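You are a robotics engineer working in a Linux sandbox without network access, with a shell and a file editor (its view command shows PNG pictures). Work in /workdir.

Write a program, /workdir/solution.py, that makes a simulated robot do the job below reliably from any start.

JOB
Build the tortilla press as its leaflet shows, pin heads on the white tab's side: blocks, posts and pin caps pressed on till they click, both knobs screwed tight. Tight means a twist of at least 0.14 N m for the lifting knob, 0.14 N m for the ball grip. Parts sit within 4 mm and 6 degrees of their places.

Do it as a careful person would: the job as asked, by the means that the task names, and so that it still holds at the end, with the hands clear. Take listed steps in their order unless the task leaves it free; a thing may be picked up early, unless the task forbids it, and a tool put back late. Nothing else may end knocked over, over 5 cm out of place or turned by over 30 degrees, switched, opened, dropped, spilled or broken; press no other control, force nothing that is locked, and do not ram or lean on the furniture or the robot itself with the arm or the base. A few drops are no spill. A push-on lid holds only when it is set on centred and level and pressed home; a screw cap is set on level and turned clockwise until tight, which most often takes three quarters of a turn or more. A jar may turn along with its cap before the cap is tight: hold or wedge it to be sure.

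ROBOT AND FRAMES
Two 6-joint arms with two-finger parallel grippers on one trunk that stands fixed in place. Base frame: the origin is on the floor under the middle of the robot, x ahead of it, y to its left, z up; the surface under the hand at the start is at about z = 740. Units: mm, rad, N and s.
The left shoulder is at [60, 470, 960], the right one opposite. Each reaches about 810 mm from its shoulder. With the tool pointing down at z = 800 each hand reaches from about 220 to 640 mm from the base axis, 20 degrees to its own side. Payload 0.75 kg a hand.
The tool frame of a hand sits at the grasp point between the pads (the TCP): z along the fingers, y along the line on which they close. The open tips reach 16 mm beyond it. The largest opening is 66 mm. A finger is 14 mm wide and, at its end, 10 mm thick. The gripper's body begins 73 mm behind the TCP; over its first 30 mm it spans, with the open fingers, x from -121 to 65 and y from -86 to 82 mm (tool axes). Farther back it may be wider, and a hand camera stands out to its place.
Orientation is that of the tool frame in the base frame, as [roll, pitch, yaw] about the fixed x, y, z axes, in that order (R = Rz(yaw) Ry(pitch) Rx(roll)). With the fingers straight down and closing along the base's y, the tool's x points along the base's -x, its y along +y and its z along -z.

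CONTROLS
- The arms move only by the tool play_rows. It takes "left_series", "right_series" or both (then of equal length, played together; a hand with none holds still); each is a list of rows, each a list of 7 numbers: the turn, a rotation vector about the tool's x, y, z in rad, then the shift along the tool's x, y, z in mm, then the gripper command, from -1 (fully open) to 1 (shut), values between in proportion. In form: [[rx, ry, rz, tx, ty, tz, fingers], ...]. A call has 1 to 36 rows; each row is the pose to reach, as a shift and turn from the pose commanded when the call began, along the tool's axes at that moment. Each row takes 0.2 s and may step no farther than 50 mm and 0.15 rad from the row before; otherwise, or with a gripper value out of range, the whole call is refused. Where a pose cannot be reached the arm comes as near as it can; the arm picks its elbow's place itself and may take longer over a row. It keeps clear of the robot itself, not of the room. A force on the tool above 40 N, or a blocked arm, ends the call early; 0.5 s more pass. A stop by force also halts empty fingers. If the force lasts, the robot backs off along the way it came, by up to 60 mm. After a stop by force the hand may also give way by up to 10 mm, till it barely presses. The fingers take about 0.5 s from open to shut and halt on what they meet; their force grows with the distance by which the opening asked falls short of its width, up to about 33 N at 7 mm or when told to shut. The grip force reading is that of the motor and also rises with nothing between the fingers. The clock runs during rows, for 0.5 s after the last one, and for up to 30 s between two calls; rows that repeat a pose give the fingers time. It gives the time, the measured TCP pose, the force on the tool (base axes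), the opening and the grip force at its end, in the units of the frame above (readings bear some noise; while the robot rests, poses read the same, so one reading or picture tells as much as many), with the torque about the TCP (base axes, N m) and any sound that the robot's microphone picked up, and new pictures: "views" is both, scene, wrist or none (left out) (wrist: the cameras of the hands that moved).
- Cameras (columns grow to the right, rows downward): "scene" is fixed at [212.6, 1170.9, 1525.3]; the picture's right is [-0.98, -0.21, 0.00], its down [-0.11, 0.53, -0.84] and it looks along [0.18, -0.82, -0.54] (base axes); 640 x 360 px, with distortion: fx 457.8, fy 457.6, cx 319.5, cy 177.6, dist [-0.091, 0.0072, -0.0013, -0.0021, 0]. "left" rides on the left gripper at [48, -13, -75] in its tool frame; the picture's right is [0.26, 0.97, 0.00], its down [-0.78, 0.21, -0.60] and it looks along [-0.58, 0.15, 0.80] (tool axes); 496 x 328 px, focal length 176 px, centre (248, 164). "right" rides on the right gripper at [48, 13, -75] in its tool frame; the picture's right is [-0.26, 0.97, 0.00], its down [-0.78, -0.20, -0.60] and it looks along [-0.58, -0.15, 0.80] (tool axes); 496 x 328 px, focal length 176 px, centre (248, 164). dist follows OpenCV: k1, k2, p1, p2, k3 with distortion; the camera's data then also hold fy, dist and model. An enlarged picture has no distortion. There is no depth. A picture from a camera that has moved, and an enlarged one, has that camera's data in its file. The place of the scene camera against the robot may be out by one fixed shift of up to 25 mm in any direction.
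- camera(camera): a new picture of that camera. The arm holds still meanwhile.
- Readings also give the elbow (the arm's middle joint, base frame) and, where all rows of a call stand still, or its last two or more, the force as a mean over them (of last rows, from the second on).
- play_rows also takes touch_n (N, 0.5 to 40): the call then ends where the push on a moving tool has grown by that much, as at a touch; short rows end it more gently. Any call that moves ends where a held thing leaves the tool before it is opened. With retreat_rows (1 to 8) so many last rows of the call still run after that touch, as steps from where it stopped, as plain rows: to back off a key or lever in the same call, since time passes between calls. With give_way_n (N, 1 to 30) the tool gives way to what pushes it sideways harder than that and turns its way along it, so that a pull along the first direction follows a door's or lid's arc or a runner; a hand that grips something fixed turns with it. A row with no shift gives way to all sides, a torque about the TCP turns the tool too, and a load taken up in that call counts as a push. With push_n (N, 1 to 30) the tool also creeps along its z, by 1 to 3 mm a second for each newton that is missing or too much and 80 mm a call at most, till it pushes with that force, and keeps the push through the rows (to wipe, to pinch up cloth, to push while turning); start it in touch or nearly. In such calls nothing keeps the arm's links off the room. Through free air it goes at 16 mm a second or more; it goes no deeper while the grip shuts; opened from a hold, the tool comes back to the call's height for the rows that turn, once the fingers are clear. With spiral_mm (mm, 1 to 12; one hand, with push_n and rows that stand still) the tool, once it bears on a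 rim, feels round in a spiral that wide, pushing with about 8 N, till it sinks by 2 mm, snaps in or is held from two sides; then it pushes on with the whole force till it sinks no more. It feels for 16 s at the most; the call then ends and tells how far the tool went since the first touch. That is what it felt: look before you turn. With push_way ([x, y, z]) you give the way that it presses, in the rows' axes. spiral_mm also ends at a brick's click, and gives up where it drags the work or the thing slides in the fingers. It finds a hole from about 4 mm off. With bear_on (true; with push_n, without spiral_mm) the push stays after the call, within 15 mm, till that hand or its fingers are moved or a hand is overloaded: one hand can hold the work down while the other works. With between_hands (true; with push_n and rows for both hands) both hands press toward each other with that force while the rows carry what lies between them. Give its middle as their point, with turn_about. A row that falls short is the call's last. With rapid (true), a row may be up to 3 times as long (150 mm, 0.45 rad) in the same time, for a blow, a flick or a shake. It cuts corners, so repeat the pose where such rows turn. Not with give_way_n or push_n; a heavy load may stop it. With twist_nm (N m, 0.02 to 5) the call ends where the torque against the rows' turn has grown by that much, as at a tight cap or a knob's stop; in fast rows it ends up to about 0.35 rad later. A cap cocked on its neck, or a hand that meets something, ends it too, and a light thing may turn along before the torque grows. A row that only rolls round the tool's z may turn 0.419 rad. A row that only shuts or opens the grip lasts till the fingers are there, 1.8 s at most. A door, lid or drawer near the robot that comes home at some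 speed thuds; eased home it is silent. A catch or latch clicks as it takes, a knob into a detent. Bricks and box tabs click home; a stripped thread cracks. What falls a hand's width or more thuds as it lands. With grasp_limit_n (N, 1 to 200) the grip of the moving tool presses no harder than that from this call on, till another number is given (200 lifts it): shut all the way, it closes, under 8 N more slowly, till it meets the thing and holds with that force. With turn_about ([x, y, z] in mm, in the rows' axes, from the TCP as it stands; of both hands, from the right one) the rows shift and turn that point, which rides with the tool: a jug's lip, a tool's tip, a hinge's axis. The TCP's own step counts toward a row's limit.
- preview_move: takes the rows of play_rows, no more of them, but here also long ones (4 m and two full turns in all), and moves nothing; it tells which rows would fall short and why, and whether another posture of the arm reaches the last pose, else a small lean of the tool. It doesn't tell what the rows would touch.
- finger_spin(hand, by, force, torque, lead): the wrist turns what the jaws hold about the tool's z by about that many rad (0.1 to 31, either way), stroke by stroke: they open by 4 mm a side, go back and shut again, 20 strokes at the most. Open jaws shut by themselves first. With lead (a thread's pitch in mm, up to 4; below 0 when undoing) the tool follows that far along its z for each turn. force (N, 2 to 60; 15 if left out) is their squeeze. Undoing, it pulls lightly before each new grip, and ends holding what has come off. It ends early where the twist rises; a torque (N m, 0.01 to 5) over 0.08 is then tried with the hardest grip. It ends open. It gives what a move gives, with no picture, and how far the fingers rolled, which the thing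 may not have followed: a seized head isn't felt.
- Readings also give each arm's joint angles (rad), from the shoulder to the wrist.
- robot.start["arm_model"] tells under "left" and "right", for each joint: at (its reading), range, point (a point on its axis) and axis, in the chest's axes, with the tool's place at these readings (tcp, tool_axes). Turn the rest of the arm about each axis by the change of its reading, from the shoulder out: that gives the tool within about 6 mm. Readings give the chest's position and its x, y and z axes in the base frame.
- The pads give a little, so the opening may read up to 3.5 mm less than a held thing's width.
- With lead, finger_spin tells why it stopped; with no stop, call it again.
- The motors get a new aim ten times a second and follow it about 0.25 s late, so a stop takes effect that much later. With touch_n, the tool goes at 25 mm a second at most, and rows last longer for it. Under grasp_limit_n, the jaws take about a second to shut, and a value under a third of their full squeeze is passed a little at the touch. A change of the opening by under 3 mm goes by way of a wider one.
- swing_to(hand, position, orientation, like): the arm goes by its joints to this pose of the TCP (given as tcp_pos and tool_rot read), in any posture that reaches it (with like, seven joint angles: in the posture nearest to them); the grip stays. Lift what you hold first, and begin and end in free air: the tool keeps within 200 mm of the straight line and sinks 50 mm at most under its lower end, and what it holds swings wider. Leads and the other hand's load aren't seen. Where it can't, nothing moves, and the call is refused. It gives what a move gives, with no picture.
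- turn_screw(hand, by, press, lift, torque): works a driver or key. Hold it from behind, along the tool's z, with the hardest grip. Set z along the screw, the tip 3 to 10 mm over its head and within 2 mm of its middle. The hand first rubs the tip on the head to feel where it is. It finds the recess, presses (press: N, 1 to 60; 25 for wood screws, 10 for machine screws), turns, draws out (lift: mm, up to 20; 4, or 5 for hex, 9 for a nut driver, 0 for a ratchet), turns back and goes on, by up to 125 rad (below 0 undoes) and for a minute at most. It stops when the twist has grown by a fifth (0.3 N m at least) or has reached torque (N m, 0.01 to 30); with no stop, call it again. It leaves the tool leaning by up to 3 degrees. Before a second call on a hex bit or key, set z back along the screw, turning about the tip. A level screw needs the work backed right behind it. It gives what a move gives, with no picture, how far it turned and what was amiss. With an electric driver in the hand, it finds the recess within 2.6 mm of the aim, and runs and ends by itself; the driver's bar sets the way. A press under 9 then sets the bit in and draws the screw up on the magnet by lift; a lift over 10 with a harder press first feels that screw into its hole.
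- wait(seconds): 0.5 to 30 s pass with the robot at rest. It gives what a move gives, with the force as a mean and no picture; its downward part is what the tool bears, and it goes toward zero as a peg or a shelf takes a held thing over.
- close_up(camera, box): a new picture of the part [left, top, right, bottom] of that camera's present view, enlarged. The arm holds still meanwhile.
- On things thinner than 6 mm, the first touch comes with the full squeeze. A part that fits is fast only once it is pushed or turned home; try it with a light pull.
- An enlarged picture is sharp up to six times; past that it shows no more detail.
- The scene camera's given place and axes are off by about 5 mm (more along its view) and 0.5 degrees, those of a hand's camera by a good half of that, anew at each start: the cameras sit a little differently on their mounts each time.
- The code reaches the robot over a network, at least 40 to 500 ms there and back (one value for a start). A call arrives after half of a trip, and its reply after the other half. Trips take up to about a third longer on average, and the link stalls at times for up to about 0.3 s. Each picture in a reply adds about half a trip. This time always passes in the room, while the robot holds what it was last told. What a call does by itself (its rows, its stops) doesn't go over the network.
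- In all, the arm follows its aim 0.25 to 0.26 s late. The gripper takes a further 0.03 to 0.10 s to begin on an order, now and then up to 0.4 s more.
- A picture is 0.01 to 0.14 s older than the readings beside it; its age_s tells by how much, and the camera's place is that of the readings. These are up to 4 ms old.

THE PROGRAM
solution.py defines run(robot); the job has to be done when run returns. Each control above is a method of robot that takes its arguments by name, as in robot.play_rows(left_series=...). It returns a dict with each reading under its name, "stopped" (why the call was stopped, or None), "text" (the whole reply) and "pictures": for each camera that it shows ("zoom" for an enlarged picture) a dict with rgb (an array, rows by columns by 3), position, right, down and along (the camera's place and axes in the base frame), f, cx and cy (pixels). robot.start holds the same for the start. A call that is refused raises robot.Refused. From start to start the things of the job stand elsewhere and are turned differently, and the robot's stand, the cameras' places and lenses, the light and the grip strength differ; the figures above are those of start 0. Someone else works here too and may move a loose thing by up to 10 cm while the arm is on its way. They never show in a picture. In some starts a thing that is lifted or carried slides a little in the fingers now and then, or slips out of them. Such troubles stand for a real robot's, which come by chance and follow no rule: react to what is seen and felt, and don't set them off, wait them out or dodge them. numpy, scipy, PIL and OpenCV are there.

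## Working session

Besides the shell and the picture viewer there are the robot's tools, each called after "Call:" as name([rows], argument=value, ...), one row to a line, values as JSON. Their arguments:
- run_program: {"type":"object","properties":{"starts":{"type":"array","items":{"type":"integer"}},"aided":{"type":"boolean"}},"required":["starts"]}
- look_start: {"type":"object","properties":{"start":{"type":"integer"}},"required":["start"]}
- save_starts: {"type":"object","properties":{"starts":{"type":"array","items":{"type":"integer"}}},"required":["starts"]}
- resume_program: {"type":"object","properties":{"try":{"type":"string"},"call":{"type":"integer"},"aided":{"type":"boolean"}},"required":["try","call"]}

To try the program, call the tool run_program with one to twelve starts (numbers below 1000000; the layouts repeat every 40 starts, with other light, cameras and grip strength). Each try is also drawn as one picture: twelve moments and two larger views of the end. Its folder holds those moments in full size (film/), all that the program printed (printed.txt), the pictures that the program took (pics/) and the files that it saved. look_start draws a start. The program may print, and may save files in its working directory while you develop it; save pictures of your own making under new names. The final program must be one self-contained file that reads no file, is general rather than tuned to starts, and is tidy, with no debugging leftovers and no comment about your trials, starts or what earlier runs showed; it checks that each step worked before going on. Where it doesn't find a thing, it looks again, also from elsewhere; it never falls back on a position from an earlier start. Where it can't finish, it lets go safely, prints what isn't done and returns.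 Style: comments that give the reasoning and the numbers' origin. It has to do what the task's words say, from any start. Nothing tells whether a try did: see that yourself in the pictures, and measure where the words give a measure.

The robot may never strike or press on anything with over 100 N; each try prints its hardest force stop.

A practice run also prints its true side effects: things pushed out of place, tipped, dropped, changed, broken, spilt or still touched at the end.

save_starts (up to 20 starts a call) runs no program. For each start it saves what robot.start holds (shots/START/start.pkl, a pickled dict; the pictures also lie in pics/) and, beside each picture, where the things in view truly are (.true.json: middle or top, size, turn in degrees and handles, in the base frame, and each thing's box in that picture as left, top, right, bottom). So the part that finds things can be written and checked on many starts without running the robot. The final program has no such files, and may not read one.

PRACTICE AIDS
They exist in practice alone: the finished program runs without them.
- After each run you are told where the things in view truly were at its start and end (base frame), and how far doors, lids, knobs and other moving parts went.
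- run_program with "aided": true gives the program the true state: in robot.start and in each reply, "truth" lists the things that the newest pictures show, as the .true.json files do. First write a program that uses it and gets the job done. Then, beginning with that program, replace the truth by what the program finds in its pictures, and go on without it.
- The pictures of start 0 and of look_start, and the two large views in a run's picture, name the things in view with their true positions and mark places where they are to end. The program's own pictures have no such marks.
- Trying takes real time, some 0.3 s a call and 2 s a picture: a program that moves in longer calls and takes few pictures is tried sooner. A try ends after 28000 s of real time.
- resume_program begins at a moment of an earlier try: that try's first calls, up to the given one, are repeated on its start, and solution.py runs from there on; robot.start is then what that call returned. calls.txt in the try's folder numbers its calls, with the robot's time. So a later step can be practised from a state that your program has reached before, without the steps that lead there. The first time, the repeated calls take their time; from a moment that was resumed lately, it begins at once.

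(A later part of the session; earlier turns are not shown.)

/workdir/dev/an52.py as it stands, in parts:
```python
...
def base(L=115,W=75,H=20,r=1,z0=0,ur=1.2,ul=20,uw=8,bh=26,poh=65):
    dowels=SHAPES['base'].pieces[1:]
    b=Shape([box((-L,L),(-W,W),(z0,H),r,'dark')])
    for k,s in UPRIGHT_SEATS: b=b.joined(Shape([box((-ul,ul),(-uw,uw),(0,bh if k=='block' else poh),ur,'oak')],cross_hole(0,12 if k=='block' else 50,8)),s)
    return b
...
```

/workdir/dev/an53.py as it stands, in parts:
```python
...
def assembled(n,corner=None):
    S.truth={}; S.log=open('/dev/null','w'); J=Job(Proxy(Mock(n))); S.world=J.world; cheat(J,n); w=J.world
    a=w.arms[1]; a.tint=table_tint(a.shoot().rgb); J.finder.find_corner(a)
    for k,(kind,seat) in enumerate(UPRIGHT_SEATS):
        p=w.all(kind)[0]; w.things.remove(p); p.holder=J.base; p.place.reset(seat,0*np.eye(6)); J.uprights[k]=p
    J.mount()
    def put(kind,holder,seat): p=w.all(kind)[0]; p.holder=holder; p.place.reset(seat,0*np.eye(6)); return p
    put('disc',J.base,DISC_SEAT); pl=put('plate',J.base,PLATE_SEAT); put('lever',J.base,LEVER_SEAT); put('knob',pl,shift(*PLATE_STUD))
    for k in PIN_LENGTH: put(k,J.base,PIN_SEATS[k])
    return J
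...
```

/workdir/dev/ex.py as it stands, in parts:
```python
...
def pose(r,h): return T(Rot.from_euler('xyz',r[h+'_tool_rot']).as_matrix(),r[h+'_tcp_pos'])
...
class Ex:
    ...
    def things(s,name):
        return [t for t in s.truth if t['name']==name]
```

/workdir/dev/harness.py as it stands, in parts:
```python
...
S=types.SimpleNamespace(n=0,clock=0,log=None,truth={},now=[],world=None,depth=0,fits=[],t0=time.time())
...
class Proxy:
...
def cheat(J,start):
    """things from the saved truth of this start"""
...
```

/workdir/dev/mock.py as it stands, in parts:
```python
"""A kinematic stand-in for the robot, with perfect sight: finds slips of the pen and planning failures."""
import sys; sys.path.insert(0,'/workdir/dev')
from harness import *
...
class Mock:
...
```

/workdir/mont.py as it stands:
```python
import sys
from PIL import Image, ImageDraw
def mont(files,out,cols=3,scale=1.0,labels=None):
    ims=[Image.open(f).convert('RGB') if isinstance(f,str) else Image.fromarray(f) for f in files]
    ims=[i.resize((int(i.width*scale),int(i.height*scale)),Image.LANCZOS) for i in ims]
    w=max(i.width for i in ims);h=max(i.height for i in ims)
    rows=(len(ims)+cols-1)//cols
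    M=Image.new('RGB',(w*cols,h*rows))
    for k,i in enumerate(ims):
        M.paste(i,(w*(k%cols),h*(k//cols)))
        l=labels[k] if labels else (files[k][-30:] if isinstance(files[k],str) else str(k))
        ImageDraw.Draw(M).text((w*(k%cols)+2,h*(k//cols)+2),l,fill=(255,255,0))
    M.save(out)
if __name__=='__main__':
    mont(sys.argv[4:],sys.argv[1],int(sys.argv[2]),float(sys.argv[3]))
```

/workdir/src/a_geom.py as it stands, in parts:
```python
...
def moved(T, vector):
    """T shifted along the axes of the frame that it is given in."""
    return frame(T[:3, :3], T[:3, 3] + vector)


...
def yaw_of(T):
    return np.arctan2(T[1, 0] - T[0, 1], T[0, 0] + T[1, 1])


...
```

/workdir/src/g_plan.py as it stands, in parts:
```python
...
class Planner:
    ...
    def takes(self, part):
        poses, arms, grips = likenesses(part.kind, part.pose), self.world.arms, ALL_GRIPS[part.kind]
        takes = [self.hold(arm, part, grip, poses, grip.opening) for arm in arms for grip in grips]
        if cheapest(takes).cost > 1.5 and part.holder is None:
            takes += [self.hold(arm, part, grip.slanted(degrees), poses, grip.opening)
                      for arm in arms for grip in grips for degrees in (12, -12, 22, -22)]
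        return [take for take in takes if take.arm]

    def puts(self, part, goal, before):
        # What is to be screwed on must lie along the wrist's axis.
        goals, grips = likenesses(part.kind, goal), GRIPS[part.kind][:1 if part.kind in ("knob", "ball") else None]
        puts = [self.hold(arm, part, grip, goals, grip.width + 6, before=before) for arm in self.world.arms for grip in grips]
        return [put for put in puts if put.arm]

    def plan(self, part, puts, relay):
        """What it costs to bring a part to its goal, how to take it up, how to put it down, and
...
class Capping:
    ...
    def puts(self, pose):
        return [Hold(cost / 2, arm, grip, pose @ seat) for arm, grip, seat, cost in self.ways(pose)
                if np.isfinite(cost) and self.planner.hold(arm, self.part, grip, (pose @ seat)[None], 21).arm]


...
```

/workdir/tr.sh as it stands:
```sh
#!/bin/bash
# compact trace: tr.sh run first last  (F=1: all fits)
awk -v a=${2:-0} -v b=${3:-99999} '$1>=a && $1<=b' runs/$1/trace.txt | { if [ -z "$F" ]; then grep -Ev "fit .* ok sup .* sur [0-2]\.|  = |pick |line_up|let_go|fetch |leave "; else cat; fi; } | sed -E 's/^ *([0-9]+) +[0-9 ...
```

```bash
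cd /workdir; grep -aE "FOUND|corner|error" runs/030_start2/trace.txt | cut -c1-140 | head -30;  W=170 ./tr.sh 030_start2 548 558; grep -n "plan lever" /tmp/mock/2.txt | head; cat runs/030_start2/printed.txt | tail -3 | cut -c1-200; ls runs/030_start2 | head -20
```

```text
  10    5.0 FOUND base [406.6  95.9 757.7] [406.6  95.9 742. ]z[-0. -0.  1.] yaw -93.1
  16    5.0 FOUND plate [369.  394.2 759.1] [370.4 377.8 740.1]z[-0.  0.  1.] yaw -84.9
  20    5.0 FOUND block [398.5 -84.4 753.1] [398.5 -84.4 740.1]z[-0.  0.  1.] yaw 115.2
  25    5.0 FOUND ball [ 426.5 -191.1  759.7] [ 426.5 -191.   739.9]z[-0. -0.  1.] yaw -1.1
  27    5.0 FOUND knob [338.  -64.5 749.9] [338.  -64.5 739.9]z[-0. -0.  1.] yaw -3.6
  37   38.4 FOUND post [ 362.2 -185.4  772.4] [ 362.2 -185.3  739.9]z[-0. -0.  1.] yaw 120.4
  55   62.9  FOUND rest [ 521.1 -114.9  748.5] [ 521.1 -114.8  739.7]z[-0. -0.  1.] yaw -91.4
  57   62.9  FOUND lever [634.1 -74.7 756.7] [634.  -74.7 740.5]z[ 0.01 -0.    1.  ] yaw 88.7
  59   62.9  FOUND post [522.9  25.6 772.8] [522.8  25.4 740.4]z[0.   0.01 1.  ] yaw 121.2
  66   80.3  FOUND disc [551.6 317.2 750.2] [548.9 332.3 740. ]z[ 0. -0.  1.] yaw 10.3
  85  109.0  FOUND block [282.4  16.  753. ] [282.4  16.  740. ]z[-0. -0.  1.] yaw 102.6
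  85  109.0 corner [ 260. -251.]
  85  109.0   error base [-0.7 -3.1 -0. ] -0.6
  85  109.0   error plate [ 3.6 -2.1  0. ] -0.5
  85  109.0   error block [-2.6 -3.9  0.2] -1.3
  85  109.0   error ball [-3.9 -4.5  0. ] -77.0
  85  109.0   error knob [-2.9 -2.9 -0.1] 11.5
  85  109.0   error post [-4.9 -2.7  0.1] -1.5
  85  109.0   error rest [-3.  -6.3 -0.9] -0.9
  85  109.0   error lever [-2.1 -8.4  0.4] -1.2
  85  109.0   error post [-0.8 -6.8  0.3] -0.6
  85  109.0   error disc [ 4.1 -3.7 -0. ] -0.8
  85  109.0   error block [-0.6 -2.   0. ] -0.4
550 review 
550 overlook [404.7 91.47 814.51] 240 (left right)
550 travel left [403.3 103.1 973.1]
554 fit plate ok sup 0.75 sur 4.3 det 0.77 n 400 d [-0 -0.5 -1.1] [-0 -0 -0.1]
554 #### step lever
554 plan lever12 inf
554 #### TROUBLE Trouble('no hand can take the lever to its place') fetch:136 < bring:160 < lever:219
554 recover 
554 withdraw left
554 withdraw right
554 search fallen=True
554 review 
554 overlook [405.02 90.91 814.51] 240 (left right)
554 travel left [403.6 102.5 973.1]
558 fit plate ok sup 0.77 sur 4.4 det 0.79 n 400 d [-0.1 -0 -1] [-0 -0 -0]
558 #### step lever
558 plan lever12 inf
558 #### TROUBLE Trouble('no hand can take the lever to its place') fetch:136 < bring:160 < lever:219
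558 recover 
558 withdraw left
558 withdraw right
558 search fallen=True
558 review 
558 overlook [404.8 90.94 814.51] 240 (left right)
558 travel left [403.4 102.6 973.1]
264: 187  405.0 plan lever12 10.3 right width 20 slant 4.1/32 > 0.7/24 [305. -67. 740.]z[0. 0. 1.] False cpu 1.9
280: 199  431.2 plan lever12 2.7 left width 20  2.5/0 > 0.1/0 [405.2 108.5 802. ]z[0. 0. 1.] True cpu 1.2
lay the lever between the posts: no hand can take the lever to its place
Not done: lay the lever between the posts; push the short pin in; cap the long pin; cap the short pin; screw the ball grip tight; set plate and lever straight
calls 583 clock 1110.6 real 955 cpu 53
calls.txt
film
film.png
fits.pkl
moves.pkl
ov
pics
printed.txt
solution.py
trace.txt
```

```bash
cd /workdir; cat > /tmp/c.py <<'E'
import sys; sys.path.insert(0,'/workdir/dev')
from mock import *
n=2
S.truth={}; S.log=open('/dev/null','w'); J=Job(Proxy(Mock(n))); S.world=J.world; cheat(J,n); w=J.world
w.corner[:]=(260,-251)
for k in ('post','block','knob','disc','plate'):
    for t in w.all(k): w.things.remove(t)
lv=w.all('lever')[0]; p0=lv.pose.copy(); print(p0[:3,3],w.all('rest')[0].pose[:3,3],w.all('ball')[0].pose[:3,3])
for dx in (-10,0,10,20):
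  for dy in (-10,0,20):
    lv.place.value=moved(p0,(dx,dy,0)); T=J.planner.takes(lv); T.sort(key=lambda t:t.cost)
    print(dx,dy,len(T),[(round(t.cost,1),t.arm.side,t.grip.pose[:3,3].round(),(t.pose@t.grip.pose)[:3,2].round(2)) for t in T[:2]])
lv.place.value=moved(p0,(-2,-8,0)); print(J.planner.plan(lv,J.planner.puts(lv,J.base.pose@LEVER_SEAT,40*Z),RELAY)[0])
a=w.arms[1]
for z in ([0,0,0,0,0,0],[.02,.02,.02,0,0,0],[-.02,-.02,-.02,0,0,0],[0,0,.02,0,.04,0],[0,0,-.02,0,-.04,0]):
    a.zero.value=np.array(z); print(z,len(J.planner.takes(lv)))
E
python3 /tmp/c.py; python3 mont.py /tmp/m.png 2 1 runs/030_start2/ov/0057_lever.jpg start0/pics/000_scene.png shots/2/pics/000_scene.png shots/2/pics/000_right.png
```

```text
[636.  -66.1 740. ] [ 525. -110.  740.] [ 436. -188.  740.]
-10 -10 32 [(np.float64(2.9), 'right', array([-56.,   2.,  25.]), array([ 0.17,  0.56, -0.81])), (np.float64(3.2), 'right', array([-79.,   2.,  25.]), array([ 0.19,  0.41, -0.89]))]
-10 0 26 [(np.float64(3.1), 'right', array([-56.,   2.,  25.]), array([ 0.17,  0.56, -0.81])), (np.float64(3.4), 'right', array([-79.,   2.,  25.]), array([ 0.19,  0.41, -0.89]))]
-10 20 24 [(np.float64(3.6), 'right', array([-56.,   2.,  25.]), array([ 0.17,  0.56, -0.81])), (np.float64(3.9), 'right', array([-54.,   3.,  29.]), array([ 0.34,  0.41, -0.85]))]
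0 -10 24 [(np.float64(3.6), 'right', array([-79.,   2.,  25.]), array([ 0.19,  0.41, -0.89])), (np.float64(3.6), 'right', array([-79.,   2.,  25.]), array([ 0.19,  0.41, -0.89]))]
0 0 22 [(np.float64(3.9), 'right', array([-54.,   3.,  29.]), array([ 0.34,  0.41, -0.85])), (np.float64(3.9), 'right', array([-56.,   3.,  29.]), array([ 0.31,  0.56, -0.77]))]
0 20 15 [(np.float64(4.2), 'right', array([-54.,   3.,  29.]), array([ 0.34,  0.41, -0.85])), (np.float64(4.3), 'right', array([-79.,   3.,  29.]), array([ 0.34,  0.41, -0.85]))]
10 -10 18 [(np.float64(3.8), 'right', array([-17.,   3.,  28.]), array([ 0.28,  0.67, -0.69])), (np.float64(3.9), 'right', array([-16.,   3.,  29.]), array([ 0.31,  0.56, -0.77]))]
10 0 15 [(np.float64(4.0), 'right', array([-56.,   3.,  29.]), array([ 0.31,  0.56, -0.77])), (np.float64(4.1), 'right', array([-17.,   3.,  28.]), array([ 0.28,  0.67, -0.69]))]
10 20 11 [(np.float64(4.3), 'right', array([-56.,   3.,  29.]), array([ 0.31,  0.56, -0.77])), (np.float64(4.5), 'right', array([-57.,   3.,  28.]), array([ 0.28,  0.67, -0.69]))]
20 -10 13 [(np.float64(4.2), 'right', array([-56.,   3.,  29.]), array([ 0.31,  0.56, -0.77])), (np.float64(4.3), 'right', array([-57.,   3.,  28.]), array([ 0.28,  0.67, -0.69]))]
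20 0 11 [(np.float64(4.4), 'right', array([-56.,   3.,  29.]), array([ 0.31,  0.56, -0.77])), (np.float64(4.5), 'right', array([-57.,   3.,  28.]), array([ 0.28,  0.67, -0.69]))]
20 20 8 [(np.float64(4.9), 'right', array([-82.,   3.,  28.]), array([ 0.28,  0.67, -0.69])), (np.float64(5.0), 'right', array([-56.,   3.,  29.]), array([ 0.31,  0.56, -0.77]))]
inf
[0, 0, 0, 0, 0, 0] 24
[0.02, 0.02, 0.02, 0, 0, 0] 24
[-0.02, -0.02, -0.02, 0, 0, 0] 24
[0, 0, 0.02, 0, 0.04, 0] 24
[0, 0, -0.02, 0, -0.04, 0] 24
```

View /tmp/m.png

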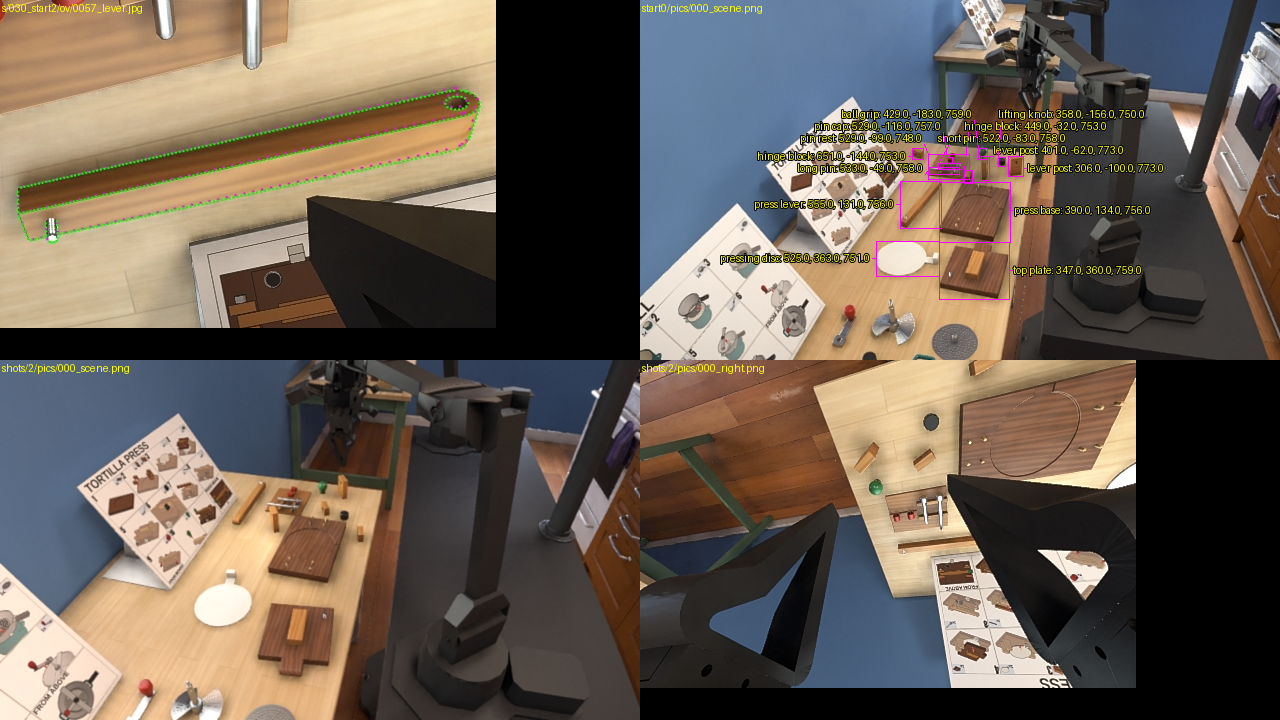

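```bash
cd /workdir; cat >> /tmp/c.py <<'E'
a.zero.value=np.zeros(6); P_=J.planner; part=lv
ways=list(itertools.product(w.arms,ALL_GRIPS['lever']))
takes=P_.takes(lv); ok={(t.arm,t.grip.square) for t in takes}
spots,costs=P_.spots(part,LAYS['lever'],[(arm,g.pose,g.opening) for arm,g in ways])
print(len(spots),sorted({(int(s[0,0,3]),int(s[0,1,3]),round(yaw_of(s[0])/DEG)) for s in spots if s[0,1,3]<200}))
for k,wy in enumerate(ways):
    if wy in ok: print(wy[0].side,wy[1].pose[:3,3].round(),wy[1].pose[:3,2].round(2),np.isfinite(costs[k]).sum(),costs[k].min().round(1))
print('puts',len(P_.puts(lv,J.base.pose@LEVER_SEAT,40*Z)))
E
python3 /tmp/c.py | tail -22 | cut -c1-900
```

```text
829 [(519, 184, -80), (520, 158, 100), (520, 183, 100), (544, 108, 80), (544, 109, -80), (544, 133, 80), (544, 134, -80), (544, 158, 80), (544, 159, -80), (544, 183, 80), (544, 184, -80), (544, 184, -60), (545, 108, 100), (545, 109, -100), (545, 133, 100), (545, 134, -100), (545, 158, 100), (545, 159, -100), (545, 183, 100), (545, 183, 120), (545, 184, -100), (569, 34, -60), (569, 59, -60), (569, 83, 60), (569, 84, -60), (569, 108, 60), (569, 108, 80), (569, 109, -80), (569, 109, -60), (569, 133, 60), (569, 133, 80), (569, 134, -80), (569, 134, -60), (569, 158, 60), (569, 158, 80), (569, 159, -80), (569, 159, -60), (569, 183, 60), (569, 183, 80), (569, 184, -80), (569, 184, -60), (570, 58, 120), (570, 83, 120), (570, 84, -120), (570, 108, 100), (570, 108, 120), (570, 109, -120), (570, 109, -100), (570, 133, 100), (570, 133, 120), (570, 134, -120), (570, 134, -100), (570, 158, 100), (570,
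right [24.  0. 21.] [ 0.56  0.   -0.83] 0 inf
right [23.  0. 21.] [ 0.67  0.   -0.74] 0 inf
right [24.  0. 21.] [ 0.56  0.   -0.83] 0 inf
right [-14.   0.  21.] [ 0.41  0.   -0.91] 0 inf
right [-16.   0.  21.] [ 0.56  0.   -0.83] 0 inf
right [-17.   0.  21.] [ 0.67  0.   -0.74] 0 inf
right [-14.   0.  21.] [ 0.41  0.   -0.91] 0 inf
right [-16.   0.  21.] [ 0.56  0.   -0.83] 0 inf
right [-52.   0.  21.] [ 0.21  0.   -0.98] 0 inf
right [-54.   0.  21.] [ 0.41  0.   -0.91] 0 inf
right [-56.   0.  21.] [ 0.56  0.   -0.83] 1 2.1
right [-57.   0.  21.] [ 0.67  0.   -0.74] 0 inf
right [-52.   0.  21.] [ 0.21  0.   -0.98] 0 inf
right [-54.   0.  21.] [ 0.41  0.   -0.91] 0 inf
right [-56.   0.  21.] [ 0.56  0.   -0.83] 0 inf
right [-75.   0.  20.] [ 0.  0. -1.] 0 inf
right [-79.   0.  21.] [ 0.41  0.   -0.91] 1 2.2
right [-82.   0.  21.] [ 0.67  0.   -0.74] 0 inf
right [-75.   0.  20.] [ 0.  0. -1.] 0 inf
right [-79.   0.  21.] [ 0.41  0.   -0.91] 1 2.5
puts 53
```

```bash
cd /workdir; grep -ah "both" runs/030_start8/trace.txt runs/029_start*/trace.txt | cut -c1-250 | sed 's/array//g; s/  */ /g' | head -24; W=150 ./tr.sh 030_start14 341 349
```

```text
 959 1379.8 both [('right', ([-5.56, -5.58, 2.36]), ([294.7, 31.1, 787.1])), ('left', ([-2.87, 5.79, -0.29]), ([410.7, 30.8, 788.8]))] miss [-0.7 -0.4 -1.9] turn [-0.1 0.1 0. ]
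 960 1381.8 both [('right', ([-1.9 , -6.97, -2.15]), ([294.6, 30.9, 787.5])), ('left', ([-1.4 , 1.08, 0.2 ]), ([411.2, 29.7, 790.6]))] miss [-0.9 -0.8 -1.7] turn [ 0.1 -0.1 0.3]
1114 1614.6 both [('right', ([ -9.67, -13.21, 0.01]), ([326. , 84.2, 824.3])), ('left', ([ 2.32, 0.45, -1.15]), ([421.9, 89.9, 825. ]))] miss [ 0.5 -0.6 0.3] turn [-0. -0.4 -0.2]
1115 1616.6 both [('right', ([ 5.52, 13.22, -1.24]), ([326.2, 84.1, 823.2])), ('left', ([-3.6 , 2.12, -1.78]), ([423.2, 90.4, 826.4]))] miss [0.2 0.5 0. ] turn [-0.1 -0.4 -0.2]
341 reach Hold base8 [-0 -0 -1]
341 travel left [312.9 304 845.5]
344 close_in left [312.8 304 815.5] None 0.6/-1.0/0.2 [0 0.6 1] F [-0.1 -0.2 1.6]
346 close_in left [312.7 303.9 808.5] None 1.3/-0.4/0.2 [0.8 1.1 0.4] F [-0.5 -0.5 1.8]
347 truth long pin [340,311,773] 100.0 89 [760,786]
347 truth block [312,308,775] -81.0 0 [762,788]
347 > play_rows {} heard: snap
347 glide left [312.7 303.9 801.5] left [0.5 0.8 -2.8] F [-3.5 0.4 16.9] 
348 truth long pin [341,311,773] 100.0 89 [760,786]
348 glide left [312.7 303.9 797.5] left [0.2 0.6 -6.7] F [-9.7 4.7 31.3] 
349 truth block [372,315,776] 99.0 0 [763,789]
349 > play_rows {} stops so far: 1,the hardest at 50 N | stopped in row 5 (left hand): the force on the tool passed its limit at 50 N (the readings ar
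349 !! Trouble('the arm was stopped: stopped in row 5 (left hand): the force on the tool passed its limit at 50 N (the readings are from after the sto
349 recover 
349 withdraw left
```

```bash
cd /workdir; F=1 W=150 ./tr.sh 030_start0 596 650 | grep -v "truth [^b]" | grep -v "truth bl" | head -60; ls runs/030_start0/ov | awk '$1>="0598" && $1<"0650"' | tr '\n' ' '
```

```text
596 fingers left 0 gap 29.7
597 truth base [388,112,756] -76.0 0 [740,772]
597 > play_rows {} heard: pop,pop,pop
598 fit base FAIL sup 0.17 sur 1.2 det 0.16 n 104 d [-3 -0.9 0.3] [-0 -0.1 -1.7]
599 fit base FAIL sup 0.17 sur 0.6 det 0.15 n 108 d [-1.4 0.5 0.3] [-0 -0.1 -1.4]
600 fit base FAIL sup 0.31 sur 2.3 det 0.36 n 79 d [-1.4 -28.5 0.5] [0 -0.1 -2.9]
600 !! Trouble('the base is not where it was') 
600 #### TROUBLE Trouble('the base is not where it was') see_work:193 < look_at:196 < slide_press:354 < cap:360
600 recover 
600 withdraw left
600 let_go left base8
601 fingers left 39.6 gap 39.6
602 glide left [398.2 112.7 861.1] left [0.2 1.1 -1.5] F [0.1 0.6 -5.3] 
602 withdraw right
602 look_again base8
602 overlook [399.29 112.79 784.46] 272.08 (left right) 0
602 travel left [389.9 123.2 974.3]
603 = left
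604 fit base FAIL sup 0.25 sur 1.7 det 0.29 n 346 d [-4.6 8.3 -0.1] [-0.4 0.8 -3.8]
604 = False
604 lose base8
604 search fallen=True
604 overlook (399.29 112.79 740.00) 260 (left right) 0
604 travel left [392.6 123.2 918.1]
605 = left
609 fit base best 0/2 sup 0.41 sur 0.9 det 0.42 n 400 d [1.3 0.8 0.2] [-0.3 0.1 0.4]
609 overlook (399.29 112.79 740.00) 260 (left right) 90
609 travel left [388.9 106.1 918.1]
610 = left
614 fit base best 0/1 sup 0.44 sur 4.9 det 0.45 n 400 d [6.2 -2 2.5] [-1.4 0.2 -5.9]
614 overlook (348.00 -111.00 740.00) 330 (left right) 0
614 travel left [330 440 1010]
615 travel right [321.6 -125.2 990.1]
616 = right
619 overlook (568.00 -111.00 740.00) 330 (left right) 0
619 travel right [498.6 -125.2 981.8]
620 = right
623 overlook (568.00 109.00 740.00) 330 (left right) 0
623 travel right [330 -440 1010]
624 travel left [503.1 119.4 978.7]
625 = left
628 overlook (568.00 379.00 740.00) 330 (left right) 0
628 travel left [545.6 389.4 986.3]
629 = left
632 overlook (348.00 379.00 740.00) 330 (left right) 0
632 travel left [325.6 389.4 986.3]
633 = left
636 overlook (383.00 109.00 740.00) 330 (left right) 0
636 travel left [360.6 119.4 986.3]
637 = left
641 fit base best 0/2 sup 0.47 sur 1.1 det 0.41 n 400 d [-1.8 -1.3 0.4] [0.1 0.3 0.4]
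641 overlook (399.29 112.79 740.00) 260 (left right) 50
641 travel left [387 114.4 918.1]
642 = left
646 fit base best 0/1 sup 0.44 sur 1.2 det 0.44 n 400 d [2.6 4.1 -0.4] [0 0 0.6]
646 overlook (399.29 112.79 740.00) 260 (left right) 140
646 travel left [402 100.7 918.1]
647 = left
0598_base.jpg 0599_base.jpg 0600_base.jpg 0604_base.jpg 0609_base.jpg 0614_base.jpg 0641_base.jpg 0646_base.jpg 
```

```bash
cd /workdir; python3 mont.py /tmp/m.png 3 1 runs/030_start0/ov/0604_base.jpg runs/030_start0/ov/0609_base.jpg runs/030_start0/ov/0641_base.jpg $(for s in 3 5; do grep -a "fit base best" runs/030_start$s/trace.txt | awk '$1>700' | head -2 | awk -v s=$s '{printf "runs/030_start%d/ov/%04d_base.jpg ", s,$1}'; done) runs/030_start8/ov/$(ls runs/030_start8/ov | grep base | tail -1);  for s in 3 5; do grep -a "fit base best" runs/030_start$s/trace.txt | awk '$1>700' | head -4 | cut -c1-110; done; grep -a "fit base" runs/030_start8/trace.txt | tail -4 | cut -c1-110
```

```text
 728 1164.0   fit base best 0/1 sup 0.39 sur 1.5 det 0.33 n 400 d [ 3.  -2.6  0.5] [-0.3  0.3 -0.9] sd [0.08 0
 733 1172.1   fit base best 0/1 sup 0.39 sur 1.7 det 0.37 n 400 d [-0.   1.4  1.3] [-0.2  0.2  2.1] sd [0.13 0
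 760 1215.6   fit base best 0/2 sup 0.43 sur 1.8 det 0.33 n 400 d [-2.4 -6.3  0.5] [-0.1  0.2 -0.8] sd [0.07 0
 765 1223.3   fit base best 0/1 sup 0.42 sur 1.7 det 0.36 n 400 d [-3.8 -4.5  0.5] [-0.3 -0.  -1. ] sd [0.07 0
 735 1134.1   fit base best 0/2 sup 0.41 sur 3.3 det 0.43 n 400 d [1.7 0.7 3. ] [ 0.2 -0.5 -1.4] sd [0.09 0.09
 740 1142.5   fit base best 0/1 sup 0.42 sur 1.9 det 0.43 n 400 d [1.5 4.3 0. ] [0.7 0.1 1. ] sd [0.11 0.09 0.
 767 1185.9   fit base best 0/2 sup 0.45 sur 1.7 det 0.36 n 400 d [-2.  -5.9  0.4] [-0.2 -0.1 -1. ] sd [0.11 0
 772 1193.3   fit base best 0/2 sup 0.42 sur 1.6 det 0.36 n 400 d [-5.5 -3.   0.1] [ 0.1  0.1 -0.9] sd [0.08 0
1252 1844.1  fit base ok sup 0.88 sur 1.0 det 0.84 n 400 d [-0.  -0.   0.1] [-0. -0.  0.] sd [0.06 0.05 0.09] 
1255 1846.5  fit base ok sup 0.88 sur 0.7 det 0.84 n 397 d [0.1 0.  0.1] [-0. -0.  0.] sd [0.07 0.06 0.12] [0.
1256 1846.5  fit base ok sup 0.89 sur 0.8 det 0.84 n 400 d [ 0.  -0.   0.1] [-0. -0.  0.] sd [0.06 0.05 0.1 ] 
1258 1846.5  fit base ok sup 0.89 sur 0.9 det 0.84 n 400 d [ 0.  -0.   0.1] [-0. -0.  0.] sd [0.06 0.05 0.09] 
```

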